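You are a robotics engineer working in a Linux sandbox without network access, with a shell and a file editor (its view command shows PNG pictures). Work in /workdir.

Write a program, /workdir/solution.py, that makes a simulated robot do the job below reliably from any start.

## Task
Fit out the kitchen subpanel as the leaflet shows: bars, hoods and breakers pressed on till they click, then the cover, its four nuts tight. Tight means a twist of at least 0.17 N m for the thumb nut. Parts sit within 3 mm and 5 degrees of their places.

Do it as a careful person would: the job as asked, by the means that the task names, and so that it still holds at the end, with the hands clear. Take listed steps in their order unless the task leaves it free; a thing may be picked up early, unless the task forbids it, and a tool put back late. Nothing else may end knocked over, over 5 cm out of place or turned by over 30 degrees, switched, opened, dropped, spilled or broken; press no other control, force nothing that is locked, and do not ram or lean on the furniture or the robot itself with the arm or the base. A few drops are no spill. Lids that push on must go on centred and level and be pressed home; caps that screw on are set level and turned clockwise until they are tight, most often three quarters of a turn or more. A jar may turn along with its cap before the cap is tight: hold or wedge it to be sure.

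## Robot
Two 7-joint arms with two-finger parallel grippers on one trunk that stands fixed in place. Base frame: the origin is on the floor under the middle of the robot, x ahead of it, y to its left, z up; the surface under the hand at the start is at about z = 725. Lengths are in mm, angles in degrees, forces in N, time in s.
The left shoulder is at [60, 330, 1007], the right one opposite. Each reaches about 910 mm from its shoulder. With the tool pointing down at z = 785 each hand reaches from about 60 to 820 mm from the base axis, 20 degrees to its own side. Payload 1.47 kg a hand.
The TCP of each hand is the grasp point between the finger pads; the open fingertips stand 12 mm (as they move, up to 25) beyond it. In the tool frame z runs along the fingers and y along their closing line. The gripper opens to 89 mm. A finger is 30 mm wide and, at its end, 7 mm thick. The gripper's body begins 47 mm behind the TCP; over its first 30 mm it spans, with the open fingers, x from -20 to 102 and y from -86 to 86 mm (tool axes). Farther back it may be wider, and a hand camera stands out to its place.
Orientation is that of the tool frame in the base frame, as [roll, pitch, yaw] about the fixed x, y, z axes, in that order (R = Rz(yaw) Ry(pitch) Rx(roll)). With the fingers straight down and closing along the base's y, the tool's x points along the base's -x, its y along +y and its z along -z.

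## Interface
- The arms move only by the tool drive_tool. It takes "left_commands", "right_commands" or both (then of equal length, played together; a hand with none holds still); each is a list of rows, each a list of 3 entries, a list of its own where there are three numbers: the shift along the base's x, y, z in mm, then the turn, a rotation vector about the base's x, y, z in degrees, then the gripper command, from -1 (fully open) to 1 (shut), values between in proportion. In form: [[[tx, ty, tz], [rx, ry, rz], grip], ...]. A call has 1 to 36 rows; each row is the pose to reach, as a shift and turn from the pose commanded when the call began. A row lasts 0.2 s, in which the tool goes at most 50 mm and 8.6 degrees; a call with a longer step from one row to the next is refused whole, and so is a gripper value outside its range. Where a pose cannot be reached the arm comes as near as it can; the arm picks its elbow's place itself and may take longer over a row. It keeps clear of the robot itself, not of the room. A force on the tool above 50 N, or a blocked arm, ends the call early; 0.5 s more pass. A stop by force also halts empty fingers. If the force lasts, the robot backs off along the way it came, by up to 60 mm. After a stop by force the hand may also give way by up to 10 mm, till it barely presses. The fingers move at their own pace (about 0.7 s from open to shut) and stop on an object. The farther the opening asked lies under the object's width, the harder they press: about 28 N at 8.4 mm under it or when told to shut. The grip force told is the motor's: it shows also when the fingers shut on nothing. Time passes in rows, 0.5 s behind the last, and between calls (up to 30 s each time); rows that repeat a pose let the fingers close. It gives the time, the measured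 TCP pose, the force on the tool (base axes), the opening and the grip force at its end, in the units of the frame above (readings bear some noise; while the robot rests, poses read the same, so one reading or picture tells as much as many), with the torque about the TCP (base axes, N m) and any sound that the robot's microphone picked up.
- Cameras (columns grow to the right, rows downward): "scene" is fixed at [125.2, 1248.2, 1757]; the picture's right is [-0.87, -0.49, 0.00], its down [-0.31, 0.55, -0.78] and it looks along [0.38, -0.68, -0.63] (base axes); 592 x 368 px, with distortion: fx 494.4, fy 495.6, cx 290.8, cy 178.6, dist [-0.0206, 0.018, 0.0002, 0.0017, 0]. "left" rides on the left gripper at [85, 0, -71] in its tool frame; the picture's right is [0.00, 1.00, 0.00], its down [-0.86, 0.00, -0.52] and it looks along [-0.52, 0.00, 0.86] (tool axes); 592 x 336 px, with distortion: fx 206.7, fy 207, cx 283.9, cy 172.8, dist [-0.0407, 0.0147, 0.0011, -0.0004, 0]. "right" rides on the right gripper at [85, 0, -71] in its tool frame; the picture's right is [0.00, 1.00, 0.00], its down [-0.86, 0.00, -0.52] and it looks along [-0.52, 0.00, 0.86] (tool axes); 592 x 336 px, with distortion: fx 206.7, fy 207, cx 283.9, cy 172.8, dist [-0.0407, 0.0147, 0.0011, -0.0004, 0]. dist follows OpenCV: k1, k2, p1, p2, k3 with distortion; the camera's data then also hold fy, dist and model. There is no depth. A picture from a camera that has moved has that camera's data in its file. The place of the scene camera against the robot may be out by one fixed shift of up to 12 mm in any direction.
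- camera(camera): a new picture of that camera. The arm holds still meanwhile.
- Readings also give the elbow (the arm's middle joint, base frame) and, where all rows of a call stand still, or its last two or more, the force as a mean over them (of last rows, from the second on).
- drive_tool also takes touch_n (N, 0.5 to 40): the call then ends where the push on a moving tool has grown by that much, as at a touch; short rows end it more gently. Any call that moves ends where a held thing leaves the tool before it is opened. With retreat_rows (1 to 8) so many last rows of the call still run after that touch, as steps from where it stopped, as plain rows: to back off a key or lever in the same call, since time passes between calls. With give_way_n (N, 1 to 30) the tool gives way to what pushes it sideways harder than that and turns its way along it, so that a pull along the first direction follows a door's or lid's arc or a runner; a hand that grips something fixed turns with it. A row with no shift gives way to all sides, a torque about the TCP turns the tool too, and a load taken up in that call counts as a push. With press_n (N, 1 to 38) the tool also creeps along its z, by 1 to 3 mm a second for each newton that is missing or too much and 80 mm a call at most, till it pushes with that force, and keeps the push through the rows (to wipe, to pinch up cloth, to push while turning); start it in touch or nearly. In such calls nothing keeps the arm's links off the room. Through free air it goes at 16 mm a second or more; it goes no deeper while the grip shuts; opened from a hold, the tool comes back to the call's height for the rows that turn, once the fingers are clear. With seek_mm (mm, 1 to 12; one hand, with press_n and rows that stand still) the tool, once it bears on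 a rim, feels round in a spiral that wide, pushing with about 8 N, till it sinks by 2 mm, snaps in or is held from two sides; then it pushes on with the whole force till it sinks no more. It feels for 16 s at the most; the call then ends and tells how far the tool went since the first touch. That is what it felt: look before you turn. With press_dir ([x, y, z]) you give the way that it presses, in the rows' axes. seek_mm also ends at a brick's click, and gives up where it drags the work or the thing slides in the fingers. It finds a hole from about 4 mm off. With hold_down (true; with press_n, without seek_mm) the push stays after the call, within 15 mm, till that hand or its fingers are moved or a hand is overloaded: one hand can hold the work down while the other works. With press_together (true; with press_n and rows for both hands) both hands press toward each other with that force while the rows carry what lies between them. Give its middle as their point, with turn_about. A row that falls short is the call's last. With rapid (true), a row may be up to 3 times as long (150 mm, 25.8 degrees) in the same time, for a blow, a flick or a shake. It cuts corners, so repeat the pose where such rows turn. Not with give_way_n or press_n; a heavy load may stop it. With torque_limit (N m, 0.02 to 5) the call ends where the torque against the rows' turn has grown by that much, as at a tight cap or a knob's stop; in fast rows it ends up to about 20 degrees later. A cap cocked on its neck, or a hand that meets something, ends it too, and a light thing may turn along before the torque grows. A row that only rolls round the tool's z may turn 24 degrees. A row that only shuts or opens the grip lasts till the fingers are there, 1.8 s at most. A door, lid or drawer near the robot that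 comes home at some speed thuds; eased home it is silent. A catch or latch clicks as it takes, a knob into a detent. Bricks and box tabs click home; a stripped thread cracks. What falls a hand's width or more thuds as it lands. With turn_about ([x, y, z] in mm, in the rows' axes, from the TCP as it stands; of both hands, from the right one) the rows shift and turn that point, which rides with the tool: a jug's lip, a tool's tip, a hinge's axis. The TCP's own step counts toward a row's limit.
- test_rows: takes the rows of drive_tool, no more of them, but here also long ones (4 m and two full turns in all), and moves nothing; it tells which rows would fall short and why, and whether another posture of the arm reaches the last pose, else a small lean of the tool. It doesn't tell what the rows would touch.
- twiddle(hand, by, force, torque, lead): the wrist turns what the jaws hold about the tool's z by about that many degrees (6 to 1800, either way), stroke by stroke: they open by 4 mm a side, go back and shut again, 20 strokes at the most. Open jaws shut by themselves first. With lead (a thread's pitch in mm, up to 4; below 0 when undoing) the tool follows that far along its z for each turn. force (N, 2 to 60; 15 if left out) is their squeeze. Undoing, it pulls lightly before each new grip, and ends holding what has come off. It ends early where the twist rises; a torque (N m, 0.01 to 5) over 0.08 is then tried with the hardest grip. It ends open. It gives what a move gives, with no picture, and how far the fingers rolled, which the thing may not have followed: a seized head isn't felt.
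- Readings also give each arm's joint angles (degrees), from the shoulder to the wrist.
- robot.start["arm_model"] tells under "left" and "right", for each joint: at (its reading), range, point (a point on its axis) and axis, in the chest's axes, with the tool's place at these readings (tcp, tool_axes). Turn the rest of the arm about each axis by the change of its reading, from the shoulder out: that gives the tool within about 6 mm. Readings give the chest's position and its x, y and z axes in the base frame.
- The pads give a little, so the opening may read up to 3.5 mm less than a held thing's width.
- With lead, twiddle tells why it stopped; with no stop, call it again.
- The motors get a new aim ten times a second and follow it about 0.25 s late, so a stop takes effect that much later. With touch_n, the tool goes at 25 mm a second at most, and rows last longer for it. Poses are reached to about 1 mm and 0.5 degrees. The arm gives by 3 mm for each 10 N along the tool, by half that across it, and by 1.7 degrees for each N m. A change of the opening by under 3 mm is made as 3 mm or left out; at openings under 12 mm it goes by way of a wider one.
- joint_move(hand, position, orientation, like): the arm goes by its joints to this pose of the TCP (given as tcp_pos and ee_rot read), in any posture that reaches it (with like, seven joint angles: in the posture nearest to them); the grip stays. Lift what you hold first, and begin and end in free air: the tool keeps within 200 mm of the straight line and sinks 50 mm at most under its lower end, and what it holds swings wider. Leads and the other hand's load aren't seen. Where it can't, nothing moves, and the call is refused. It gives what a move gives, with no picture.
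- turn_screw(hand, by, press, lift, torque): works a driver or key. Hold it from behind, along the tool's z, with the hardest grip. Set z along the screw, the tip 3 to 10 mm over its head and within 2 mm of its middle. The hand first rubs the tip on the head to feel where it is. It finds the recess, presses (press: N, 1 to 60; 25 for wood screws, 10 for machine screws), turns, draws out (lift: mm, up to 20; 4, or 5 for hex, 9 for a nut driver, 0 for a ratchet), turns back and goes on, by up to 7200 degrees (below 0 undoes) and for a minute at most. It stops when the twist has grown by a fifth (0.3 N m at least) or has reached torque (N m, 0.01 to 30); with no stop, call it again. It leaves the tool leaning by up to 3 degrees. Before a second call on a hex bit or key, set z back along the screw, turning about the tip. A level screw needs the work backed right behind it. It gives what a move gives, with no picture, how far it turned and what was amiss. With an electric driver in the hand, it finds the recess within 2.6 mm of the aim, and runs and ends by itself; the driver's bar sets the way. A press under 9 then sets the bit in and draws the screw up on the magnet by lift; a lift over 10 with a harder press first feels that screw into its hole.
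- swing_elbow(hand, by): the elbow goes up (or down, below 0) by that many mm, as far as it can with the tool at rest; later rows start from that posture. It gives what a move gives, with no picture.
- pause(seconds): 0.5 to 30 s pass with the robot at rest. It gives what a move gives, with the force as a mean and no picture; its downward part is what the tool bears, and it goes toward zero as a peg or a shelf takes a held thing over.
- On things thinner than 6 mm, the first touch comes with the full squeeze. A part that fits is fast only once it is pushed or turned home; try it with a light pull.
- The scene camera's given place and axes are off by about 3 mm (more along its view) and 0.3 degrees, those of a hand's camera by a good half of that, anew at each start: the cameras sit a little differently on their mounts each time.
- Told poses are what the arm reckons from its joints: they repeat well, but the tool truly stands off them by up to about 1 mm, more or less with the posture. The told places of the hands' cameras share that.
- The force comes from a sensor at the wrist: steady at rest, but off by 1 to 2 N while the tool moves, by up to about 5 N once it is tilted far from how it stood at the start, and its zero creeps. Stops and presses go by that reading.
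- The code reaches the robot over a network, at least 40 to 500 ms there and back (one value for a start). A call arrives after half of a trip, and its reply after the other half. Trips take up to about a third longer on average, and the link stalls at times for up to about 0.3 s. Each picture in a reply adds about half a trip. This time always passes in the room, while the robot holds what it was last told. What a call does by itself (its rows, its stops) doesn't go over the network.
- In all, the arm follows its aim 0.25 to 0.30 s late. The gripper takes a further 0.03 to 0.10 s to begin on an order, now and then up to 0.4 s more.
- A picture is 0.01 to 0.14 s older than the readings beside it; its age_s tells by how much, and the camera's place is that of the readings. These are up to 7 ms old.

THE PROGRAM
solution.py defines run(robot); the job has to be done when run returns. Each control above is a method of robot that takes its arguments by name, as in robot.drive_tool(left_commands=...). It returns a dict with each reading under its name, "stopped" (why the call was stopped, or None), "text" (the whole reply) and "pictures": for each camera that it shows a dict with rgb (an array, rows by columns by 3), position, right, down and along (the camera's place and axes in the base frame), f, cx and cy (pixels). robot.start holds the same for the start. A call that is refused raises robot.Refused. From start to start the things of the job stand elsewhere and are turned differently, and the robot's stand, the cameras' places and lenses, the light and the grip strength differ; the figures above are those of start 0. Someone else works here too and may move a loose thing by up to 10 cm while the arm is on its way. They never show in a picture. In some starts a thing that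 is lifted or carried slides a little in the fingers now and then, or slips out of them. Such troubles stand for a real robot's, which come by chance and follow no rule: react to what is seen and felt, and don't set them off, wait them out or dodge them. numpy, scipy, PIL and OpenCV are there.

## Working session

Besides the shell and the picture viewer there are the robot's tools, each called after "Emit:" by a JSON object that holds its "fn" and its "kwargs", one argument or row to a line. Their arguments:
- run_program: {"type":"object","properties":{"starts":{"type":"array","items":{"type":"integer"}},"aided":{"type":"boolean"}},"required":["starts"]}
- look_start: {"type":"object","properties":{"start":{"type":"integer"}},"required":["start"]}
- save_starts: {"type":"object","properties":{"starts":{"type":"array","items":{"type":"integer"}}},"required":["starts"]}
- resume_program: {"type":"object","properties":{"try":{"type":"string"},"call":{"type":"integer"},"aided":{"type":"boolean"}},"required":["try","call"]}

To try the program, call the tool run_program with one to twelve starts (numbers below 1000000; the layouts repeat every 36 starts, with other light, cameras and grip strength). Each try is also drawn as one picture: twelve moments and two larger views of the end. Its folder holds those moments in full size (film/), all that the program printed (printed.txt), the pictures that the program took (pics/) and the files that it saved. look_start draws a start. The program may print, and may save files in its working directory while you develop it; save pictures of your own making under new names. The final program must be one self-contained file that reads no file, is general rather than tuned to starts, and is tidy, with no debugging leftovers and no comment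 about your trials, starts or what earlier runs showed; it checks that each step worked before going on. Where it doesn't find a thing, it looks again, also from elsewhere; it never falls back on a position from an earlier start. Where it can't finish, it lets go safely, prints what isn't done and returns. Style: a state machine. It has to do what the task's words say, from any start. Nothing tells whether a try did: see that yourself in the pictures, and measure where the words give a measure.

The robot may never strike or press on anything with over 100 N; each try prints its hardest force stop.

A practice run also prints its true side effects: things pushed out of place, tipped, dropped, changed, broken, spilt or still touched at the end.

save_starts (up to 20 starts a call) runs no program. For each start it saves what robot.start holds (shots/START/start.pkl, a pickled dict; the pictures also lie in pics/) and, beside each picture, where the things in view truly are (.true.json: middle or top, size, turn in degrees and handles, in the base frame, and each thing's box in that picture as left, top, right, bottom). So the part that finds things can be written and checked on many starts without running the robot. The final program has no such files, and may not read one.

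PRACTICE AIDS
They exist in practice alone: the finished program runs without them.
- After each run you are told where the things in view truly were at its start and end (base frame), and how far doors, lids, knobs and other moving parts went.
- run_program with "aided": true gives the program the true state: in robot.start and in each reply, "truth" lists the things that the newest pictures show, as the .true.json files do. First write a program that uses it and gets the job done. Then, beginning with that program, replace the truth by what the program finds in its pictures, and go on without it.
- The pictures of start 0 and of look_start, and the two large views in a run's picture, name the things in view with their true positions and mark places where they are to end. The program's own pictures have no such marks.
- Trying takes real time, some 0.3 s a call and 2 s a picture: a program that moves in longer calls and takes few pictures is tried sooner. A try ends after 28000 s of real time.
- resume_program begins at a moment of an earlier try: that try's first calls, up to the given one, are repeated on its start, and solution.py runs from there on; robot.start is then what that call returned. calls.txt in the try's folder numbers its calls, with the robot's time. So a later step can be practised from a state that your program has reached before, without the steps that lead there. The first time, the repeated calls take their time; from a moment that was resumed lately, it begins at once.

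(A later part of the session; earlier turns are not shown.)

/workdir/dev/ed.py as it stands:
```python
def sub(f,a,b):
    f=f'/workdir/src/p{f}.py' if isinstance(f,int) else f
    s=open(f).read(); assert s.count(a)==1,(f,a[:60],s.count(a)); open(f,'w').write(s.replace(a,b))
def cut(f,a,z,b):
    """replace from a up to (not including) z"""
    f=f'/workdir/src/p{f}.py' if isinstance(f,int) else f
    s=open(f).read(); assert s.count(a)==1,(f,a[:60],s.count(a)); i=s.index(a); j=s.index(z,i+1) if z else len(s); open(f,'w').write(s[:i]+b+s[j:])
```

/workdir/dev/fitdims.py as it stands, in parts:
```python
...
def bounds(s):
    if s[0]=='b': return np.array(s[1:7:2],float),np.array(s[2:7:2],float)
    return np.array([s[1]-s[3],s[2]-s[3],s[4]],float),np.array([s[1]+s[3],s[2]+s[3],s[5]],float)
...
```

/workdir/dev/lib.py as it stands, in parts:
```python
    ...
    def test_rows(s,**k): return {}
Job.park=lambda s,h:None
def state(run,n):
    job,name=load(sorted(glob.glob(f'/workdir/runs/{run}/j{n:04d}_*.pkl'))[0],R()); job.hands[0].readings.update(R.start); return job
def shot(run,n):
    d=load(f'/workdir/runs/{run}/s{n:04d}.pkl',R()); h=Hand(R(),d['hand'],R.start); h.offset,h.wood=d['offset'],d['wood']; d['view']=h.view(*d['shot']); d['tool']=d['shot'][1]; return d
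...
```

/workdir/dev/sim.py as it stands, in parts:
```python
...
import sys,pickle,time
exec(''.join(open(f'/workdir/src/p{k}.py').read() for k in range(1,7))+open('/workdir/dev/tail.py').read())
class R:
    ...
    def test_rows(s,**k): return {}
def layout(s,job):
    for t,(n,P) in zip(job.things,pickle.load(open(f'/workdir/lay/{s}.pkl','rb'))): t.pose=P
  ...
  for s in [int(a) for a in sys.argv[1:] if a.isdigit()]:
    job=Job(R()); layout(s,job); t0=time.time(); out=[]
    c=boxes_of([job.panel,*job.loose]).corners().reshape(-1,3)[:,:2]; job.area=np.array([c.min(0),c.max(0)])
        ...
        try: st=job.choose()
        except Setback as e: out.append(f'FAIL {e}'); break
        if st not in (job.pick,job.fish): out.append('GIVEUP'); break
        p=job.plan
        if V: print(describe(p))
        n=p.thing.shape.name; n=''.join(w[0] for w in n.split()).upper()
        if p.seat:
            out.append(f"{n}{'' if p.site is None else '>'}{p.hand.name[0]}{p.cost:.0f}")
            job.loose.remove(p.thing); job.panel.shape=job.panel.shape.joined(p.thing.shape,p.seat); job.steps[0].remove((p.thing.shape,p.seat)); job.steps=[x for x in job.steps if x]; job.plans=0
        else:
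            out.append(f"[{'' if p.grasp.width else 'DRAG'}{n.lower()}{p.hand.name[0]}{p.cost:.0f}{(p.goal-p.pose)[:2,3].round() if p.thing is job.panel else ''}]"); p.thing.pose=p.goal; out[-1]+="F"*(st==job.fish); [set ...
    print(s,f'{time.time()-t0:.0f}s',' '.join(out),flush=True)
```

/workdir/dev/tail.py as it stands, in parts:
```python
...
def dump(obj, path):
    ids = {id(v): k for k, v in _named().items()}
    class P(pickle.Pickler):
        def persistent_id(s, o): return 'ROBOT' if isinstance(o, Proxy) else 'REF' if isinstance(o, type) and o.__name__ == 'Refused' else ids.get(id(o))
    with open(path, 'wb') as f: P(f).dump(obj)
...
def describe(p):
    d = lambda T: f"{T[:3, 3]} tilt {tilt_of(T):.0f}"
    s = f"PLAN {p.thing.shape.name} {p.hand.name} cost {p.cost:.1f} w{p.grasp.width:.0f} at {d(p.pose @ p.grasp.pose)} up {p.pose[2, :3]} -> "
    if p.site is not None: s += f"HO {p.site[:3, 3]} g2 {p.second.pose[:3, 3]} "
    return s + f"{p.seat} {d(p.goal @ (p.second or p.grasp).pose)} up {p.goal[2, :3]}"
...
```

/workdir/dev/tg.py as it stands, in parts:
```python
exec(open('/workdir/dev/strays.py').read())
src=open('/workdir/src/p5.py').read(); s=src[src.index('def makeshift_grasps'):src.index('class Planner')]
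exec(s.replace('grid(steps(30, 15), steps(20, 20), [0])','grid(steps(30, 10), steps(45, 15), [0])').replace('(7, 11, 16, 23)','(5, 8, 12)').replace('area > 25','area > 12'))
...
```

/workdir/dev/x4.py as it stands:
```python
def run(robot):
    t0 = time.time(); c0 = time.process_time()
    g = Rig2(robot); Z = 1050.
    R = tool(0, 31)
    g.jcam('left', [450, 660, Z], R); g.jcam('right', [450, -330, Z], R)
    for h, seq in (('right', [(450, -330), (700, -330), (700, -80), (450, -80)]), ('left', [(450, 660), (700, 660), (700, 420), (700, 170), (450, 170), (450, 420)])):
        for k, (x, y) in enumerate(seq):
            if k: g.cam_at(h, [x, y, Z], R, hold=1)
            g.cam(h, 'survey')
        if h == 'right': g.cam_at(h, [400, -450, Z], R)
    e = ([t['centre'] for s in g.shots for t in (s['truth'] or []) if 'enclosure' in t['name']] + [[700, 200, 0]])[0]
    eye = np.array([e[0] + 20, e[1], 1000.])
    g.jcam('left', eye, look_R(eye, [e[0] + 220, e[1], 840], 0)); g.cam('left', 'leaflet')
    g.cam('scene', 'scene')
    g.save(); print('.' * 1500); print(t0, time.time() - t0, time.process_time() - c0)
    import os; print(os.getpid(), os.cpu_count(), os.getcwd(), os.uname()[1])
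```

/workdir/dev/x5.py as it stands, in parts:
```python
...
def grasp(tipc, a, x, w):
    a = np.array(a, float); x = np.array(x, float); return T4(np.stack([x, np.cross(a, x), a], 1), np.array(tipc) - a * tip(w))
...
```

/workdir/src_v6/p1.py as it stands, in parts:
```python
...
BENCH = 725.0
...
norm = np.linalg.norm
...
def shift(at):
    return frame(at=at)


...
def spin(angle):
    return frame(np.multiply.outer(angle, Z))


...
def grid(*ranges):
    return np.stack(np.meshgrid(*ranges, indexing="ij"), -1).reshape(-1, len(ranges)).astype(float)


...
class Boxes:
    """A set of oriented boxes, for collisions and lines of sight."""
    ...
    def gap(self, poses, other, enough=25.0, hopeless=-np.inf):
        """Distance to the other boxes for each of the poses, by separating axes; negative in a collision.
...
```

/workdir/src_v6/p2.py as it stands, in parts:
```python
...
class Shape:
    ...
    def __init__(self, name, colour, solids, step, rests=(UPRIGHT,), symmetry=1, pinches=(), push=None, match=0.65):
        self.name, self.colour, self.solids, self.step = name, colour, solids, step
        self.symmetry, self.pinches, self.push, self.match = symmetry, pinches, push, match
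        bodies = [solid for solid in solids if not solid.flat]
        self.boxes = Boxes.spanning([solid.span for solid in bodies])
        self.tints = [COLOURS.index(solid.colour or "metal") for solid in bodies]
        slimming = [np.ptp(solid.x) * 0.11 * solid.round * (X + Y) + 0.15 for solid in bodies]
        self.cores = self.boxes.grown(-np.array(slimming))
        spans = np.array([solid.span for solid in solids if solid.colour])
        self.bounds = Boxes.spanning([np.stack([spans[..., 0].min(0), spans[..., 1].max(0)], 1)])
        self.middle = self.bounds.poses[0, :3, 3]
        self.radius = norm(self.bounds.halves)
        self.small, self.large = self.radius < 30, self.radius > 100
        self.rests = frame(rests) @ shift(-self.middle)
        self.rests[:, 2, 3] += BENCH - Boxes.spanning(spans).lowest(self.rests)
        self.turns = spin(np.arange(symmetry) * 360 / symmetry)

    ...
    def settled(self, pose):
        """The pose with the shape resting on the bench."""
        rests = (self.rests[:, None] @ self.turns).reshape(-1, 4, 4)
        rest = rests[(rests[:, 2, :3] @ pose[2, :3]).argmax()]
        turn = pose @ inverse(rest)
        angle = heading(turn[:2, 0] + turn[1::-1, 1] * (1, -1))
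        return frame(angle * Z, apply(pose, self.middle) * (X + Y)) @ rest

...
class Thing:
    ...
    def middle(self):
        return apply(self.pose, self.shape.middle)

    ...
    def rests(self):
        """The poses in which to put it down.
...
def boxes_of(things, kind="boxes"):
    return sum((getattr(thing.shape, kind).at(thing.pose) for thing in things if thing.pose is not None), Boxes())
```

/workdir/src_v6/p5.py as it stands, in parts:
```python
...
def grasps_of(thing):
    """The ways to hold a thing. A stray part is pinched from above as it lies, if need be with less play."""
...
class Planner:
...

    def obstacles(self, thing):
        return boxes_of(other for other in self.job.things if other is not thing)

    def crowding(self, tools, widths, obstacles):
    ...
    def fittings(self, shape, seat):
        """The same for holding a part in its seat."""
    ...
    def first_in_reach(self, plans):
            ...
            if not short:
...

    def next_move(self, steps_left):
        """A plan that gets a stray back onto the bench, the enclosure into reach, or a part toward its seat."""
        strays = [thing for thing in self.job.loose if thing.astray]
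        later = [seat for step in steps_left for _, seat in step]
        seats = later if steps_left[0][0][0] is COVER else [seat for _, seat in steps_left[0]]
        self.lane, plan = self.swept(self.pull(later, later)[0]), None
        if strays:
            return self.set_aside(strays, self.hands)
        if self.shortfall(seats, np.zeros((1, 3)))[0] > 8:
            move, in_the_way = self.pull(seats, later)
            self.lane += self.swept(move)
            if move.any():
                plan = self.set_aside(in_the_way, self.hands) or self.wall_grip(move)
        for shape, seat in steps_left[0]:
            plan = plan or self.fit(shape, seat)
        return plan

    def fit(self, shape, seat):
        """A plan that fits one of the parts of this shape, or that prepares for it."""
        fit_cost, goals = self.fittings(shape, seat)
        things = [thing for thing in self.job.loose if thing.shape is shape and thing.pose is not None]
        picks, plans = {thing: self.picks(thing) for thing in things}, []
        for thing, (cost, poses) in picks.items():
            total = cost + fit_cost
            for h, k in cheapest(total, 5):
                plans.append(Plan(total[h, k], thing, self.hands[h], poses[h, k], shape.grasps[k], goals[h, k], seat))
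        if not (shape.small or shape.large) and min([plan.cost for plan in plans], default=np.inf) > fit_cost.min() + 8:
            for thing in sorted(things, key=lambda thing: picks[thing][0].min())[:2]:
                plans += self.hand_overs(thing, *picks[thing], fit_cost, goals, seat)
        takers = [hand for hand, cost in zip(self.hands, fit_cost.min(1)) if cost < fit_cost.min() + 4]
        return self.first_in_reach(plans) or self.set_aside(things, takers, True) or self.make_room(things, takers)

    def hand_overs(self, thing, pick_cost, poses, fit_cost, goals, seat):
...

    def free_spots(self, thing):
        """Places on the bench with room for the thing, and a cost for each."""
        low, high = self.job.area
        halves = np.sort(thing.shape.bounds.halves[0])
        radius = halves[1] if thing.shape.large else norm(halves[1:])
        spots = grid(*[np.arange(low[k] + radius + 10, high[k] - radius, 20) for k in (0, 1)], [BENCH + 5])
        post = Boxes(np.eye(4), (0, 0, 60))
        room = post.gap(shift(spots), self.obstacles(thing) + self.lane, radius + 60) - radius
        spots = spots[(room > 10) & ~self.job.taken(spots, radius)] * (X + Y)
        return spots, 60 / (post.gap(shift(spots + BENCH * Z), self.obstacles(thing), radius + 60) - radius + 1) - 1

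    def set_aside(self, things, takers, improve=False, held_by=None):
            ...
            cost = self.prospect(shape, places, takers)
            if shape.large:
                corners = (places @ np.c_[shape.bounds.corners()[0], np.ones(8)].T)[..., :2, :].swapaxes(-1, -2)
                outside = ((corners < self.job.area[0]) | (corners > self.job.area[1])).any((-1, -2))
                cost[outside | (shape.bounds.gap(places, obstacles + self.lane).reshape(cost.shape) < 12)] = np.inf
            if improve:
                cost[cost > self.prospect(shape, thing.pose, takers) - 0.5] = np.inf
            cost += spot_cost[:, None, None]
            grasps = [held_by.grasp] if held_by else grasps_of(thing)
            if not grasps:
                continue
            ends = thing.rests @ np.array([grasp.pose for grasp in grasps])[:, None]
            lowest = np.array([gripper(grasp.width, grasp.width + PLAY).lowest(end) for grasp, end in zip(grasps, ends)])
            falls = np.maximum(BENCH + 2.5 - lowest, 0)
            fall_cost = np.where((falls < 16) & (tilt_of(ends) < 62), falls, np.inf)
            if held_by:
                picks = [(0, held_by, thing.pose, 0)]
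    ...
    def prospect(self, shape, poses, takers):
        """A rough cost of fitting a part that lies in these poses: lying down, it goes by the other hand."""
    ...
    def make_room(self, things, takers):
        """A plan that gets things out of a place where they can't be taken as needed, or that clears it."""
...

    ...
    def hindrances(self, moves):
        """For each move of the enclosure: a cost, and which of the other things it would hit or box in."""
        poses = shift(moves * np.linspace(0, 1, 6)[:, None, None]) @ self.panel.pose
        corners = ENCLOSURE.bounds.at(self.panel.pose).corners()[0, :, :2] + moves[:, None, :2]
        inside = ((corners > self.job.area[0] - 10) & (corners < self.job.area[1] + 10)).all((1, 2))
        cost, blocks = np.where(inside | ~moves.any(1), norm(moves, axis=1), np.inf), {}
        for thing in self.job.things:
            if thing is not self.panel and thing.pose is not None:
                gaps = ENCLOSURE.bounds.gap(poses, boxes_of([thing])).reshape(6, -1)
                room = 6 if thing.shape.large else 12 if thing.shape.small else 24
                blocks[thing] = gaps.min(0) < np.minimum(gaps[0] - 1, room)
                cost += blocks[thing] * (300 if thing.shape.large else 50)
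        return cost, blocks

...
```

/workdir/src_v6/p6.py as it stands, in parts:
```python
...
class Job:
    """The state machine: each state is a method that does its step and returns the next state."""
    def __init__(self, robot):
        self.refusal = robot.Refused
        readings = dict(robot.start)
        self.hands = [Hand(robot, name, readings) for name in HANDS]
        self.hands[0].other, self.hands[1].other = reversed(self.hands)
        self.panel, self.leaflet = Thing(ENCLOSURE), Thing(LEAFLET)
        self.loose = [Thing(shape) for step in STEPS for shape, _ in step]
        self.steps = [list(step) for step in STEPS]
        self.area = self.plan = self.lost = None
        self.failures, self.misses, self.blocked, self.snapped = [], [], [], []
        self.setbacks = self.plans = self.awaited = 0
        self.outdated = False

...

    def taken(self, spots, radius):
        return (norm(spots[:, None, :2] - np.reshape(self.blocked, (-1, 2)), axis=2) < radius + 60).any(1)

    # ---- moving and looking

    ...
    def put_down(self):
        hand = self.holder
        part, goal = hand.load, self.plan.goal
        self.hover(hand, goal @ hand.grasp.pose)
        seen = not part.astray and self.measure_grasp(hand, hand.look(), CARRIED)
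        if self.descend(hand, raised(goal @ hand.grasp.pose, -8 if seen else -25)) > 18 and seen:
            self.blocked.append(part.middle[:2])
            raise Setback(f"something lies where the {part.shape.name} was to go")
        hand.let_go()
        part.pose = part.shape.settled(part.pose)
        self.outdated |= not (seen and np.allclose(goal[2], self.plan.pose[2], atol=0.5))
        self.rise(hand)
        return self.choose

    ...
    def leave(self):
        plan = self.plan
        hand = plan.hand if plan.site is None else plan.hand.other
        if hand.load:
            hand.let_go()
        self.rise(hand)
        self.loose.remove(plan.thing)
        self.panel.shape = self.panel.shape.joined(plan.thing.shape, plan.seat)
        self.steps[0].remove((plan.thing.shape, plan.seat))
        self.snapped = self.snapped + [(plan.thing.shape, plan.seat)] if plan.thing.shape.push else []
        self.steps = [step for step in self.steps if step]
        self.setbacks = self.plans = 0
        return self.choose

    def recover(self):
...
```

View /tmp/p.png

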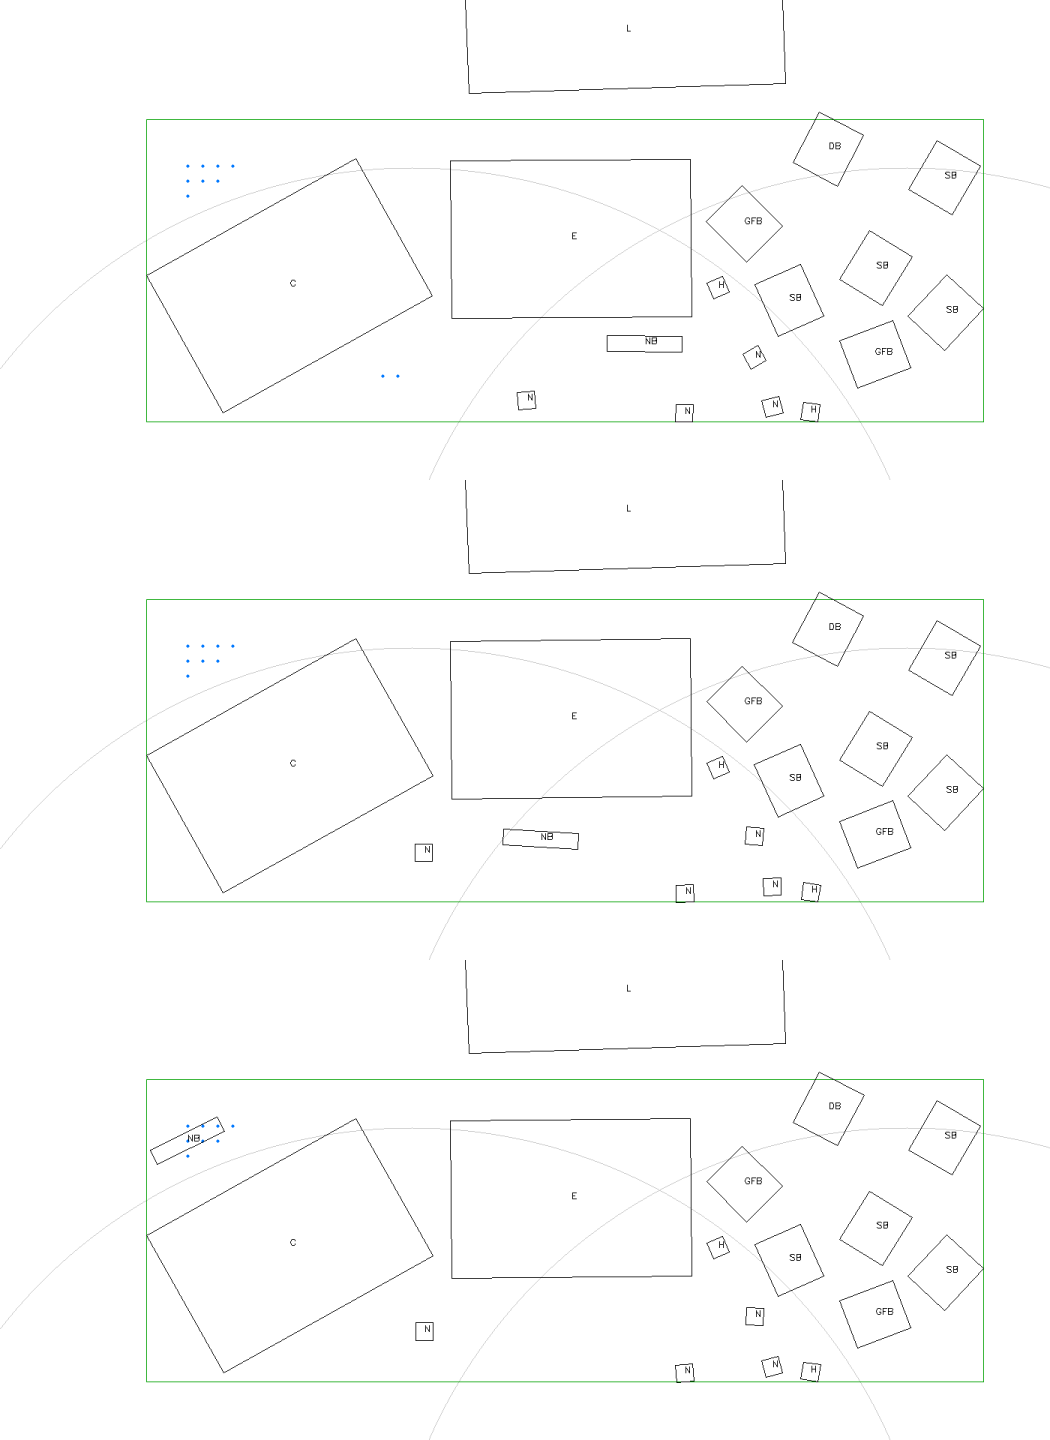

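```bash
cd /workdir && sed -n '/^class Thing/,$p' src/p2.py; sed -n 1,8p src/p3.py; grep -n "^COVER\|^LEAFLET" -A12 src/p2.py | head -60; export OMP_NUM_THREADS=1 OPENBLAS_NUM_THREADS=1; (time python3 dev/sim.py $(seq 0 2 35) > /tmp/simA_old.txt) 2>&1 | grep real & (python3 dev/sim.py $(seq 1 2 35) > /tmp/simB_old.txt); wait
```

```text
class Thing:
    """A thing of the job, with its pose while that is known. It is astray if it has fallen onto other things."""
    shape: Shape
    pose: np.ndarray = None
    astray: bool = False

    @property
    def middle(self):
        return apply(self.pose, self.shape.middle)

    @property
    def rests(self):
        """The poses in which to put it down.

        A stray is only turned a little toward the nearest rest. A nut that lies upside down can't be taken
        with much lean, so it is let go on the edge of its rim, from where it tips onto its side.
        """
        if self.astray:
            turn = turn_of(self.shape.settled(self.pose) @ inverse(self.pose))
            poses = frame([unit(turn) * min(norm(turn), 30)]) @ shift(-self.middle) @ self.pose
        elif self.shape is NUT and self.pose[2, 2] < -0.9:
            poses = frame([(0, -105, 0), UPSIDE_DOWN]) @ shift(-self.shape.middle)
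        else:
            return self.shape.rests
        return raised(poses, BENCH - self.shape.bounds.lowest(poses))


def boxes_of(things, kind="boxes"):
    return sum((getattr(thing.shape, kind).at(thing.pose) for thing in things if thing.pose is not None), Boxes())


# ---------------------------------------------------------------- seeing

CELL = 3.0
CELLS = np.stack(np.meshgrid(*[np.arange(*span, CELL) for span in WORK_AREA.T], BENCH, indexing="ij"), -1)[:, :, 0]
IN_REACH = np.hypot(CELLS[..., 0] - 60, np.abs(CELLS[..., 1]) - 330) < 900
LYING = (5, 5, 1, 0.05, 0.05, 5)
CAMERA_PLAY = (2, 2, 1, 0.05, 0.05, 0.05)

257:LEAFLET = Shape("leaflet", "grey", [Solid((-211, 211), (0, 3), (0, 302), "grey"),
258-                                    Solid((-211, 211), (3, 150), (0, 302), None, "none")], 16, [(-30, 0, 0)], match=0.1)
259-NEUTRAL_BAR, GROUND_BAR = bar("neutral bar", "grey", 100, 8), bar("ground bar", "green", 72, 6)
260-SINGLE = breaker("single breaker", "black", 24.7, [Solid((-6, 6), (-9, -1), (58, 67), "blue", "all", 4), LABEL])
261-DOUBLE = breaker("double breaker", "black", 50.1, [Solid((-19, 19), (-9, -1), (58, 67), "red", "all", 4), LABEL])
262-GROUND_FAULT = breaker("ground fault breaker", "grey", 24.7, [
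263-    Solid((-6, 6), (-9, -1), (58, 67), "black", "all", 4), Solid((-6.5, 6.5), (8, 17), (58, 60.5), "yellow", "top", 4)])
264-BREAKERS = SINGLE, DOUBLE, GROUND_FAULT
265-HOOD = Shape("hood", "yellow", [Solid((-11.5, 11.5), (-11.5, 11.5), (0, 19), "yellow")], 4, (UPRIGHT, X_UP, UPSIDE_DOWN), 4,
266-             [Pinch(1, (-11.5, 11.5), [(x, 0, 10) for x in (0, -7, 7)], 15), Pinch(1, (-11.5, 11.5), grid([0, -7, 7], [0], [3, 16])),
267-              Pinch(2, (0, 19), [(0, 0, 0)])], (19, 0))
268-NUT = Shape("nut", "brass", [peg(0, 0, 11.55, (6, 16), "brass", "all"), peg(0, 0, 7, (0, 6), "brass", "all"),
269-                             peg(0, 0, 3.2, (16, 16.1)), peg(0, 0, 3.2, (-0.1, 0))],
real	0m0.452sTraceback (most recent call last):
  File "/workdir/dev/sim.py", line 16, in <module>
    try: st=job.choose()
            ~~~~~~~~~~^^
  File "<string>", line 1753, in choose
  File "<string>", line 1597, in park
  File "<string>", line 989, in reading
KeyError: 'left_joint angles'
```

```bash
cd /workdir && python3 - <<'EOF'
s=open('dev/sim.py').read()
s=s.replace("exec(''.join(open(f'/workdir/src/p{k}.py')","import os\nSRC=os.environ.get('SRC','src'); NOISE=int(os.environ.get('NOISE',0))\nexec(''.join(open(f'/workdir/{SRC}/p{k}.py')")
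s=s.replace("def layout(s,job):","Job.park=lambda s,h:None\ndef jitter(t,rng,a):\n    if NOISE: t.pose=shift(t.middle+rng.normal(0,a,3)*(X+Y))@spin(rng.normal(0,a)*(0.3 if t.shape.large else 1))@shift(-t.middle)@t.pose\ndef layout(s,job):")
s=s.replace("job=Job(R()); layout(s,job); t0","job=Job(R()); layout(s,job); rng=np.random.default_rng(s+100*NOISE); [jitter(t,rng,1) for t in job.things]; t0")
s=s.replace("p.thing.pose=p.goal; ","p.thing.pose=p.thing.shape.settled(p.goal) if p.grasp.width and p.thing is not job.panel else p.goal; jitter(p.thing,rng,2); hasattr(job,'stops') and p.grasp.width and job.stops.append(p.thing.middle[:2]); ")
s=s.replace("job.plans=0","job.plans=0; job.stops=[]")
open('dev/sim.py','w').write(s)
EOF
export OMP_NUM_THREADS=1 OPENBLAS_NUM_THREADS=1; (SRC=src_v6 python3 dev/sim.py $(seq 0 2 35) > /tmp/simA_old.txt 2>&1) & (SRC=src_v6 python3 dev/sim.py $(seq 1 2 35) > /tmp/simB_old.txt 2>&1); wait; sort -n /tmp/sim[AB]_old.txt
```

```text
0 12s NB>r12 GBl6 Hl4 Hl6 DB>r7 GFB>r11 GFB>r15 SB>r11 SB>r18 SB>r11 SB>r12 [nl4] [el1[-50.  20.]] Cl4 Nl8 Nl9 Nr9 [nr5] Nl7
1 12s NB>r11 [gbl10] GB>r14 Hl4 Hl5 [dbr17] DB>r7 GFB>r11 GFB>r16 SB>r11 SB>r18 SB>r11 [sbl8] SB>r11 [el1[-20.   0.]] Cl4 Nl7 Nl8 Nl7 Nl10
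2 10s NB>r12 [gbl9] GB>r9 [nl5] [el1[-50.  80.]] Hl5 Hl7 DB>r8 GFB>r11 GFB>r8 SB>r11 SB>r18 SB>r11 SB>r13 [el1[-30.  20.]] Cl4 Nl9 Nl7 Nl8 Nr7
3 10s NB>r12 GB>r9 [nl4] [el1[-90. -40.]] Hl5 Hr8 DB>r8 GFB>r11 GFB>r8 SB>r11 SB>r18 SB>r11 SB>r12 Cl4 Nr8 Nl8 Nl9 Nr9
4 9s [gbl6] [el1[-40.  50.]] NBl7 [gbl18] GB>r11 Hl4 Hl5 DB>r12 GFB>r11 GFB>r9 SB>r11 SB>r18 SB>r11 [sbr12] SB>r11 [el1[-70.   0.]] Cl3 Nl7 Nl9 Nr7 Nl9
5 10s NB>r11 GB>r12 Hl4 Hl5 DB>r7 [gfbr12] GFBl8 [gfbr14] GFB>r7 SB>r10 SB>r18 SB>r11 SB>r11 [nl3] [nl4] [el1[-60.  30.]] Cl4 Nl7 Nl9 Nl8 Nl10
6 11s [nl6] [el1[-20.  20.]] NB>r12 GB>r10 Hl4 Hl6 DB>r7 GFB>r12 [gfbr12] GFB>r8 SB>r11 SB>r17 SB>r11 SB>r17 [nr4] [nl6] [el1[-70.   0.]] Cl4 Nl7 Nl9 Nr7 Nl8
7 7s NB>r11 GB>r17 Hl4 Hl5 DB>r7 GFB>r11 [gfbl7] GFB>r8 SB>r11 SB>r18 SB>r11 SBl20 [el1[-20.  10.]] Cl4 Nl8 Nl9 Nl9 Nl10
8 9s [el1[-10.   0.]] NB>r14 GB>r13 Hl4 Hl6 DB>r7 GFB>r11 GFB>r8 SB>r11 SB>r18 SB>r11 [sbr9] SB>r11 [nl5] [el1[-60.  20.]] Cl4 Nl7 Nl9 Nr7 Nl8
9 13s [gbl5] [nbr26] [el1[-70.  10.]] NB>r12 GBl6 Hl4 Hl8 DB>r11 GFB>r10 GFB>r11 SB>r11 SB>r17 SB>r11 SB>r12 [nl4] [nr4] [nl6] [er1[-50. -20.]] Cl4 Nl7 Nr9 Nr7 Nl10
10 8s NB>r11 [gbl7] GB>r9 Hl4 Hl5 DB>r7 GFB>r11 GFB>r8 SB>r11 SB>r18 SB>r11 SB>l24 [el1[-30.  20.]] Cl4 Nl7 Nl10 Nl11 Nl10
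11 7s NBl7 GBl8 Hl6 Hl14 DB>r7 GFB>r11 GFB>r9 SB>r11 SB>r18 SB>r11 [sbr12] SB>r11 [el1[-20.   0.]] Cl4 Nl8 Nl9 Nl8 Nl9
12 17s [gbl5] [er1[-20.   0.]] [nl5] GBl6 [er1[20.  0.]] [nbr29]F NB>r14 Hl4 Hl6 DB>r9 GFB>r11 GFB>r10 SB>r11 SB>r18 SB>r11 SB>r11 [er1[-60. -20.]] Cl4 Nl7 Nr9 Nl7 Nl8
13 10s [gbl5] [nbr7] [el1[-100.    0.]] [nbr13] NBl6 GBl5 Hl4 Hl7 [dbr15] DB>r8 GFB>r13 GFB>r11 SB>l10 SB>r18 SB>r10 SB>r12 Cl4 Nl7 Nr10 Nl10 [nr6] Nl7
14 9s NB>r12 [gbl8] GB>r11 Hl4 Hl6 DB>r9 GFB>r11 GFB>r8 SB>r11 SB>r18 SB>r11 SB>r12 [el1[-50.  20.]] Cl4 Nl8 Nl9 Nr7 Nl11
15 9s [gbr7] [el1[-70.  30.]] NB>r12 [gbr9] GBl5 Hl4 Hl5 DB>r7 GFB>r12 GFB>r10 SB>r11 SB>r18 SB>r12 SB>r15 [nr6] [el1[-50. -60.]] Cl4 Nl7 Nr8 Nl7 Nl10
16 9s NB>r11 GB>r18 Hl4 Hl5 DB>r7 GFB>r10 GFB>r8 SB>r11 SB>r18 SBr22 [sbr9] SB>r11 [nl4] [nr5] [el1[-50.  30.]] Cl4 Nl7 Nl10 Nl8 Nl10
17 7s NB>r12 GBl9 Hl4 Hl7 DB>r7 GFBl10 GFB>r8 SB>r10 SB>r18 SB>r13 SB>r14 [el1[-50.  10.]] Cl4 Nl7 Nl9 Nr9 Nl9
18 9s [nl4] [el1[ 0. 30.]] NB>r12 GB>r11 Hl4 Hl7 DB>r7 GFB>r11 GFB>r10 SB>r11 SB>r18 SB>r11 SB>r12 [nl5] [el1[-60. -20.]] Cl4 Nl7 Nr10 Nl9 Nl10
19 12s [nl4] [hl3] [nr5] [gbl9] [el1[-100.  -20.]] NB>r12 GB>l13 Hl5 Hl9 DB>r8 GFB>r11 GFB>r9 SBr8 SB>r18 SB>r16 [sbr12] SB>r11 [er1[  0. -60.]] Cl4 Nl7 Nr9 Nr7 Nl11
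20 8s NB>r15 [gbl10] GB>r10 Hl4 Hl6 DB>r7 GFB>r11 GFB>r10 SB>r11 SBl19 SB>r11 SB>r11 [el1[-40.   0.]] Cl4 Nl7 Nl8 Nl7 Nl11
21 9s [el1[-40. -20.]] NB>r12 GB>l12 Hl4 Hl6 DB>r9 GFB>r11 GFB>r8 SB>r10 SB>r18 SB>r11 SB>r11 [er1[-10. -10.]] Cl4 Nl7 Nr9 Nl7 Nl8
22 8s NBl4 [gbl8] GB>r10 Hl4 Hl5 DB>r9 GFB>r11 GFB>r8 SB>r11 SB>r18 SB>r26 [sbl9] SB>r11 [nl4] [el1[-50.  30.]] Cl4 Nl8 Nl11 Nr8 Nl10
23 10s [nbl3] [nl5] [gbl8] [el1[-50.   0.]] NBl4 GB>l19 Hl4 Hl7 DB>r8 GFB>r10 GFB>r8 SB>r11 SB>r18 SB>r16 [sbr12] SB>r11 [er1[-40. -30.]] Cl4 Nl7 Nr10 Nl8 Nl10
24 8s [nbl9] [el1[-20.   0.]] NBl6 [gbl8] GB>r10 Hl4 Hl6 DB>r7 [sbr6] GFBl20 [gfbl14] GFB>r8 SB>r11 SB>r18 SB>r11 SB>r16 [el1[-50.   0.]] Cl6 Nl7 Nl9 Nl10 Nl11
25 7s NB>r11 GBl9 Hl4 Hl7 DB>r7 GFB>r11 GFB>r10 SB>r11 SB>r18 SB>r12 SB>r17 [el1[-40.   0.]] Cl4 Nl7 Nl9 Nl8 Nl8
26 9s NB>r11 GB>r13 Hl4 Hl5 DB>r7 GFB>r12 GFB>r8 SB>r10 SB>r18 SB>r11 SB>r11 [nl4] [nl4] [el1[-60.  20.]] Cl4 Nl7 Nl10 Nl8 Nl10
27 9s NB>r11 GB>r15 [el1[-20.  30.]] Hl4 Hl6 DB>r7 GFB>r11 GFB>r17 SB>r11 SB>r17 SB>r11 SB>r11 [nl5] [nr5] [el1[-50. -50.]] Cl5 Nr10 Nl7 Nl7 Nl10
28 17s [nl4] [nr5] [nl5] [hl5] [el1[-110.    0.]] NB>r13 GB>l14 Hl4 Hr7 DB>r8 GFB>r11 [nr6] [gfbl16]F GFB>l8 SBr8 SB>r17 SB>r11 SB>r12 Cl4 Nl7 Nr9 Nl7 [nr11] Nl7
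29 13s [gbl8] [el1[ 0. 30.]] NB>r11 [gbl9] GB>r10 Hl4 Hl6 DB>r7 GFB>r11 GFB>r10 SB>r10 SB>r18 SB>r14 [sbr16]F SB>r11 [nr5] [nr5] [el1[-60. -20.]] Cl3 Nl10 Nr9 Nr7 Nl10
30 8s NB>r12 GB>r11 Hl4 Hl5 DB>r8 GFB>r11 GFB>r9 SB>r11 SB>r18 SB>r11 SB>r12 [el1[-40.  20.]] Cl4 Nl7 Nl9 Nr7 Nl10
31 9s [el1[-10.  40.]] NB>r11 GB>r12 Hl4 Hl5 DB>r10 GFB>r11 GFB>r12 SB>r11 SB>r18 SB>r11 SB>r11 [nl5] [el1[-70.   0.]] Cl3 Nl7 Nl8 Nr7 Nl10
32 7s NB>r14 [gbl10] GB>r10 Hl4 Hl6 DB>r7 GFB>r11 GFB>r8 SBl8 SB>r17 SB>r11 SB>r17 Cl4 Nl7 Nl10 Nl9 Nl12
33 11s [sbr8] [el1[-10.  20.]] NB>r12 GBl9 Hl4 [hr2] Hl5 DB>r7 GFB>r11 [gfbr9] GFB>r8 SB>r11 SB>r18 SB>r11 SB>r15 [nr4] [el1[-50.  30.]] Cl4 Nl7 Nl9 Nl9 [nr5] Nl7
34 10s [el1[-10.  30.]] NBl6 GB>r15 Hl5 Hl6 [dbr12] DB>r7 GFB>r11 GFB>r8 SB>r10 SB>r18 SB>r11 SB>r11 [nl4] [el1[-60.  30.]] Cl4 Nl7 Nl9 Nl9 Nl10
35 8s [er1[-30.  20.]] NB>r12 GB>r11 Hl4 Hl5 DB>r7 GFB>r11 GFB>r8 SB>r11 SB>r18 SB>r14 SB>r16 [er1[-30. -70.]] Cl3 Nl7 Nr9 Nr8 Nl10
```

```bash
cd /workdir && PYTHONPATH=dev python3 - <<'EOF'
from ed import *
sub(5,'''    def obstacles(self, thing):
        return boxes_of(other for other in self.job.things if other is not thing)
''','''    def obstacles(self, thing, kind="boxes"):
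        return boxes_of((other for other in self.job.things if other is not thing), kind)
''')
sub(5,'''        if strays:
            return self.set_aside(strays, self.hands)
''','''        if strays:
            return self.set_aside(strays, self.takers(strays[0].shape))
''')
sub(5,'''        takers = [hand for hand, cost in zip(self.hands, fit_cost.min(1)) if cost < fit_cost.min() + 4]
        return self.first_in_reach(plans) or self.set_aside(things, takers, True) or self.make_room(things, takers)
''','''        takers = self.takers(shape, seat)
        return self.first_in_reach(plans) or self.set_aside(things, takers, True) or self.make_room(things, takers)

    def takers(self, shape, seat=None):
        """The hands that are best placed to fit a part into a seat, or else into the next one for its shape."""
        seat = seat or next(seat for step in self.job.steps for wanted, seat in step if wanted is shape)
        costs = self.fittings(shape, seat)[0].min(1)
        return [hand for hand, cost in zip(self.hands, costs) if cost <= costs.min() + 4]
''')
cut(5,'''    def free_spots(self, thing):''','''            grasps = [held_by.grasp] if held_by else grasps_of(thing)''','''    def free_places(self, thing):
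        """Poses on the bench with room for the thing, and a cost for each, as arrays over spots, turns and rests.

        A spot costs more for each time that something was put down there since the last part went in.
        """
        (low, high), bounds, others = self.job.area, thing.shape.bounds, self.obstacles(thing, "bounds")
        girth = np.sort(bounds.halves[0])[int(thing.shape.large)] + 12
        spots = grid(*[np.arange(low[k] + girth, high[k] - girth, 20) for k in (0, 1)], [0])
        room = Boxes(shift(BENCH * Z), (0, 0, 60)).gap(shift(spots), others + self.lane, girth + 1)
        spots = spots[(room > girth) & (count_near(spots, self.job.blocked, thing.shape.radius + 60) == 0)]
        places = shift(spots)[:, None, None] @ spin(np.arange(0, 360, 30))[:, None] @ thing.rests
        gaps = bounds.gap(places, others, 70).reshape(places.shape[:3])
        corners = (places @ np.c_[bounds.corners()[0], np.ones(8)].T)[..., :2, :].swapaxes(-1, -2)
        free = ((corners > low) & (corners < high)).all((-1, -2)) & (gaps > 12)
        free[free] = bounds.gap(places[free], self.lane) > 12
        cost = norm(spots - thing.middle * (X + Y), axis=1) / 300 + 4 * count_near(spots, self.job.stops, 50)
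        return places, np.where(free, 70 / np.maximum(gaps, 1) - 1 + cost[:, None, None], np.inf)

    def set_aside(self, things, takers, improve=False, held_by=None):
        """A plan that puts one of the things down elsewhere, as well placed as can be for a hand that fits it."""
        plans = []
        for thing in things:
            shape, obstacles = thing.shape, self.obstacles(thing)
            places, cost = self.free_places(thing)
            prospects = self.prospect(shape, places, takers)
            cost += np.where(improve & (prospects > self.prospect(shape, thing.pose, takers) - 0.5), np.inf, prospects)
''')
s=open('src/p5.py').read()
s+='''def count_near(spots, points, reach):
    """For each spot, how many of the points lie within a reach of it, seen from above."""
    return (norm(spots[:, None, :2] - np.reshape(points, (-1, 3))[:, :2], axis=2) < reach).sum(1)


'''
open('src/p5.py','w').write(s)
sub(6,'''    def taken(self, spots, radius):
        return (norm(spots[:, None, :2] - np.reshape(self.blocked, (-1, 2)), axis=2) < radius + 60).any(1)

''','')
sub(6,"self.blocked.append(part.middle[:2])","self.blocked.append(part.middle)")
sub(6,"self.failures, self.misses, self.blocked, self.snapped = [], [], [], []","self.failures, self.misses, self.blocked, self.stops, self.snapped = [], [], [], [], []")
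sub(6,'''        part.pose = part.shape.settled(part.pose)
''','''        part.pose = part.shape.settled(part.pose)
        self.stops.append(part.middle)
''')
sub(6,'''        self.setbacks = self.plans = 0
        return self.choose
''','''        self.setbacks, self.plans, self.stops = 0, 0, []
        return self.choose
''')
EOF
sed -n '/def set_aside/,/def prospect/p' src/p5.py; tail -22 src/p5.py; cat dev/ed.py
```

```text
    def set_aside(self, things, takers, improve=False, held_by=None):
        """A plan that puts one of the things down elsewhere, as well placed as can be for a hand that fits it."""
        plans = []
        for thing in things:
            shape, obstacles = thing.shape, self.obstacles(thing)
            places, cost = self.free_places(thing)
            prospects = self.prospect(shape, places, takers)
            cost += np.where(improve & (prospects > self.prospect(shape, thing.pose, takers) - 0.5), np.inf, prospects)
            grasps = [held_by.grasp] if held_by else grasps_of(thing)
            if not grasps:
                continue
            ends = thing.rests @ np.array([grasp.pose for grasp in grasps])[:, None]
            lowest = np.array([gripper(grasp.width, grasp.width + PLAY).lowest(end) for grasp, end in zip(grasps, ends)])
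            falls = np.maximum(BENCH + 2.5 - lowest, 0)
            fall_cost = np.where((falls < 16) & (tilt_of(ends) < 62), falls, np.inf)
            if held_by:
                picks = [(0, held_by, thing.pose, 0)]
            else:
                outlook = (cost.min((0, 1), initial=np.inf) + fall_cost + (tilt_of(ends) / 30) ** 2).min(1)
                pick_cost, poses = self.picks(thing)
                picks = [(pick_cost[h, k], self.hands[h], poses[h, k], k) for h, k in cheapest(pick_cost + outlook, 40)]
            for first, hand, pose, k in picks:
                grasp, usable = grasps[k], np.isfinite(fall_cost[k])
                goals = raised(places[:, :, usable], falls[k, usable]).reshape(-1, 4, 4)
                total = (cost + fall_cost[k])[:, :, usable].ravel() + hand.strain(goals @ grasp.pose) + first
                best = np.array(cheapest(total, 12), int).ravel()
                total = total[best] + self.crowding(goals[best] @ grasp.pose, np.full(len(best), grasp.width), obstacles)
                plans += [Plan(total[j], thing, hand, pose, grasp, goals[best[j]]) for j, in cheapest(total, 5 if held_by else 1)]
        return self.first_in_reach(plans)

    def prospect(self, shape, poses, takers):

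    def wall_grip(self, move):
        """A plan that holds the enclosure by a long wall for that move."""
        grasps = [Grasp(upright_tool((x, y, 47 + fingertip(3)), turn), 3.0, abs(x) / 30)
                  for x in steps(80, 20) for y in (-103.6, 103.6) for turn in (0, 180)]
        places = np.array([self.panel.pose, shift(move) @ self.panel.pose])
        cost = self.ratings(places, grasps, self.obstacles(self.panel)).sum(1)
        return self.first_in_reach([Plan(cost[h, k], self.panel, self.hands[h], places[0], grasps[k], places[1])
                                    for h, k in cheapest(cost, 6)])


def cheapest(costs, count):
    """Indices of the lowest finite costs."""
    order = np.argsort(costs, axis=None)[:count]
    return list(zip(*np.unravel_index(order[np.isfinite(costs.ravel()[order])], costs.shape)))


def count_near(spots, points, reach):
    """For each spot, how many of the points lie within a reach of it, seen from above."""
    return (norm(spots[:, None, :2] - np.reshape(points, (-1, 3))[:, :2], axis=2) < reach).sum(1)


def sub(f,a,b):
    f=f'/workdir/src/p{f}.py' if isinstance(f,int) else f
    s=open(f).read(); assert s.count(a)==1,(f,a[:60],s.count(a)); open(f,'w').write(s.replace(a,b))
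def cut(f,a,z,b):
    """replace from a up to (not including) z"""
    f=f'/workdir/src/p{f}.py' if isinstance(f,int) else f
    s=open(f).read(); assert s.count(a)==1,(f,a[:60],s.count(a)); i=s.index(a); j=s.index(z,i+1) if z else len(s); open(f,'w').write(s[:i]+b+s[j:])
```

```bash
cd /workdir && PYTHONPATH=dev python3 - <<'EOF'
from ed import *
sub(2,'''        self.small, self.large = self.radius < 30, self.radius > 100
''','''        self.small, self.large = self.radius < 30, self.radius > 100
        self.berth = 6 if self.large else 12 if self.small else 24
''')
sub(5,'''                room = 6 if thing.shape.large else 12 if thing.shape.small else 24
                blocks[thing] = gaps.min(0) < np.minimum(gaps[0] - 1, room)
''','''                blocks[thing] = gaps.min(0) < np.minimum(gaps[0] - 1, thing.shape.berth)
''')
sub(5,"free[free] = bounds.gap(places[free], self.lane) > 12","free[free] = bounds.gap(places[free], self.lane, 40) > thing.shape.berth + 4")
EOF
sed -i 's/job.stops.append(p.thing.middle\[:2\])/job.stops.append(p.thing.middle)/' dev/sim.py
export OMP_NUM_THREADS=1 OPENBLAS_NUM_THREADS=1; (python3 dev/sim.py $(seq 0 2 35) > /tmp/simA.txt 2>&1) & (python3 dev/sim.py $(seq 1 2 35) > /tmp/simB.txt 2>&1); wait; sort -n /tmp/sim[AB].txt | sed -E 's/ (SB|GFB|DB|H|N)>?[lr]([0-9]|1[0-9])\b/./g'
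```

```text
0 12s NB>r12 GBl6......... [nl4] [el1[-50.  20.]] Cl4... [nr5].
1 11s NB>r11 [gbl8] GB>r9.. [dbr16]...... [sbl8]. [el1[-20.   0.]] Cl4....
2 9s NB>r12 [gbl8] GB>r9 [nl5] [el1[-50.  80.]]......... [el1[-30.  20.]] Cl4....
3 9s NB>r12 GB>r9 [nl4] [el1[-90. -40.]]......... Cl4....
4 9s [gbl6] [el1[-40.  50.]] NBl7 [gbl8] GB>r10........ [sbr12]. [el1[-70.   0.]] Cl3....
5 10s NB>r11 GB>r12... [gfbr12]. [gfbr14]..... [nl4] [nl4] [el1[-60.  30.]] Cl4....
6 11s [nl6] [el1[-20.  20.]] NB>r12 GB>r10.... [gfbr12]..... [nr4] [nl6] [el1[-70.   0.]] Cl4....
7 7s NB>r11 GB>r17.... [gfbl7].... SBl20 [el1[-20.  10.]] Cl4....
8 9s [el1[-10.   0.]] NB>r14 GB>r13........ [sbr9]. [nl5] [el1[-60.  20.]] Cl4....
9 13s [gbl4] [nbr13] [el1[-70.  10.]] NB>r11 GBl6......... [nl4] [nr4] [nl6] [er1[-50. -20.]] Cl4....
10 8s NB>r11 [gbl7] GB>r9........ SB>l24 [el1[-30.  20.]] Cl4....
11 7s NBl7 GBl8........ [sbr13]. [el1[-20.   0.]] Cl4....
12 15s [gbl5] [er1[-20.   0.]] [nl5] GBl6 [er1[20.  0.]] [nbl27]F NB>r11......... [er1[-60. -20.]] Cl4....
13 9s [gbl5] [nbr6] [el1[-100.    0.]] NBl5 GBl5.. [dbr15]....... Cl4... [nr6].
14 8s NB>r12 [gbl8] GB>r11......... [el1[-50.  20.]] Cl4....
15 8s [gbl6] [el1[-70.  30.]] NB>r12 GBl5......... [nr6] [el1[-50. -60.]] Cl4....
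16 9s NB>r11 GB>r18....... SBr22 [sbr9]. [nl4] [nr5] [el1[-50.  30.]] Cl4....
17 7s NB>r12 GBl9......... [el1[-50.  10.]] Cl4....
18 9s [nl5] [el1[ 0. 30.]] NB>r12 GB>r11......... [nl5] [el1[-60. -20.]] Cl4....
19 11s [nl4] [hl3] [nr5] [gbl7] [el1[-100.  -20.]] NB>r12 GB>l13........ [sbr12]. [er1[  0. -60.]] Cl4....
20 7s NB>r15 [gbl9] GB>r10......... [el1[-40.   0.]] Cl4....
21 8s [el1[-40. -20.]] NB>r12 GB>l12......... [er1[-10. -10.]] Cl4....
22 8s NBl4 [gbl7] GB>r10....... SB>r26 [sbl9]. [nl4] [el1[-50.  30.]] Cl4....
23 10s [nbl3] [nl5] [gbl8] [el1[-50.   0.]] NBl4 GB>l18........ [sbr12]. [er1[-40. -30.]] Cl4....
24 8s [nbl7] [el1[-20.   0.]] NBl5 [gbl7] GB>r10... [sbr6] GFBl20 [gfbl14]..... [el1[-50.   0.]] Cl6....
25 7s NB>r11 GBl9......... [el1[-40.   0.]] Cl4....
26 9s NB>r11 GB>r13......... [nl4] [nl4] [el1[-60.  20.]] Cl4....
27 9s NB>r11 GB>r15 [el1[-20.  30.]]......... [nl5] [nr5] [el1[-50. -50.]] Cl5....
28 14s [nl4] [hr5] [nr5] [nl5] [gfbl8] [el1[-110.    0.]] NB>r13 GB>l14......... Cl4... [nr11].
29 13s [gbl8] [el1[ 0. 30.]] NB>r11 [gbl8] GB>r10........ [sbr16]F. [nr5] [nr5] [el1[-60. -20.]] Cl3....
30 8s NB>r12 GB>r11......... [el1[-40.  20.]] Cl4....
31 9s [el1[-10.  40.]] NB>r11 GB>r12......... [nl5] [el1[-70.   0.]] Cl3....
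32 7s NB>r14 [gbl10] GB>r9......... Cl4....
33 11s [sbr7] [el1[-10.  20.]] NB>r11 GBl9. [hr3]... [gfbr9]..... [nr4] [el1[-50.  30.]] Cl4... [nr5].
34 11s [el1[-10.  30.]] NBl6 GB>r15.. [dbr12]....... [nl4] [el1[-60.  30.]] Cl4....
35 9s [er1[-30.  20.]] NB>r12 GB>r11......... [er1[-30. -70.]] Cl3....
```

```bash
cd /workdir && python3 - <<'EOF'
s=open('dev/sim.py').read()
s=s.replace("        if V: print(describe(p))\n","""        if V: print(describe(p))
        if DROPS and p.thing is not job.panel and rng.random()<DROPS:
            t=p.thing
            for _ in range(300):
                at=(t.middle if rng.random()<.5 else job.panel.middle)*(X+Y)+rng.normal(0,(80,130,0) if not t.shape.large else (30,50,0))
                P=shift(at)@spin(rng.uniform(0,360))@(t.shape.rests[rng.integers(len(t.shape.rests))] if not t.shape.large else t.shape.rests[0])
                if (at[:2]>job.area[0]).all() and (at[:2]<job.area[1]).all() and t.shape.boxes.gap(P,boxes_of([o for o in job.things if o is not t],'bounds'))[0]>1: t.pose=P; t.astray=False; out.append('*'+t.shape.name[:3]); break
            continue
""")
s=s.replace("NOISE=int(os.environ.get('NOISE',0))","NOISE=int(os.environ.get('NOISE',0)); DROPS=float(os.environ.get('DROPS',0))")
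s=s.replace("out.append(f'FAIL {e}'); break","out.append(f'FAIL {e}'); dump((job,'choose'),f'/tmp/fail_{NOISE}_{s}.pkl'); break").replace("out.append('GIVEUP'); break","out.append('GIVEUP'); dump((job,'choose'),f'/tmp/fail_{NOISE}_{s}.pkl'); break")
open('dev/sim.py','w').write(s)
EOF
export OMP_NUM_THREADS=1 OPENBLAS_NUM_THREADS=1; (NOISE=1 python3 dev/sim.py $(seq 0 35) > /tmp/simA.txt 2>&1) & (NOISE=2 python3 dev/sim.py $(seq 0 35) > /tmp/simB.txt 2>&1); wait; cat /tmp/sim[AB].txt | sed -E 's/ (SB|GFB|DB|H|N)>?[lr]([0-9]|1[0-9])\b/./g' | grep -E "\]F|FAIL|GIVEUP|DRAG|Error"; wc -l /tmp/sim[AB].txt
```

```text
12 18s [gbl5] [er1[-20.   0.]] [nl5] GBl6 [er1[20.  0.]] [nbl25]F NB>r11......... [er1[-60. -30.]] Cl4....
29 15s [gbl8] [el1[ 0. 30.]] NB>r11 [gbl8] GB>r10........ [sbr16]F. [nr5] [nr5] [el1[-50. -30.]] Cl3....
12 18s [gbl5] [er1[-20.   0.]] [nl5] GBl6 [er1[20.  0.]] [nbl25]F NB>r11......... [er1[-60. -30.]] Cl4....
24 12s [nbl7] [el1[-20.   0.]] NBl6 [gbl7] GB>r11... [sbr6] GFBl20 [gfbl14]F..... [el1[-50.   0.]] Cl6....
29 14s [gbl8] [el1[ 0. 30.]] NB>r11 [gbl8] GB>r10........ [sbr16]F. [nr5] [nr5] [el1[-60. -30.]] Cl3....
  36 /tmp/simA.txt
  36 /tmp/simB.txt
  72 total
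```

```bash
cd /workdir; export OMP_NUM_THREADS=1 OPENBLAS_NUM_THREADS=1; (NOISE=3 DROPS=0.3 timeout 1500 python3 dev/sim.py $(seq 0 35) > /tmp/simA.txt 2>&1) & (NOISE=4 DROPS=0.3 timeout 1500 python3 dev/sim.py $(seq 0 35) > /tmp/simB.txt 2>&1); wait; cat /tmp/sim[AB].txt | sed -E 's/ (SB|GFB|DB|H|N)>?[lr]([0-9]|1[0-9])\b/./g' | grep -E "FAIL|GIVEUP|Error"; wc -l /tmp/sim[AB].txt; grep -o '\*' /tmp/sim[AB].txt | wc -l
```

```text
Still running in the background as job /tmp/bash_jobs.1000/d928e4bbf0fd (pid 12380).
```

```bash
cd /workdir; cat /tmp/bash_jobs.1000/d928e4bbf0fd/rc 2>/dev/null; cat /tmp/bash_jobs.1000/d928e4bbf0fd/stdout; wc -l /tmp/sim[AB].txt; pgrep -af sim.py
```

```text
0
10 33s NB>r11 [gbl7] GB>r9 *hoo. *hoo. *dou *dou *dou [dbl8]... *sin. SB>r20. [sbr9]. [el1[-30.  20.]] Cl4 *nut. *nut. [nr30] *nut [nr13] *nut. [el1[-20.   0.]] [nl51]F *nut *nut [nl45] *nut [nl45] [nl12] [nl6] *nut [nr45] [nr16] *nut *nut [nr46] [nl13] *nut [nl14] [nl7] *nut *nut [nl45] *nut [nl12] *nut GIVEUP
   36 /tmp/simA.txt
   36 /tmp/simB.txt
   72 total
663
   36 /tmp/simA.txt
   36 /tmp/simB.txt
   72 total
```

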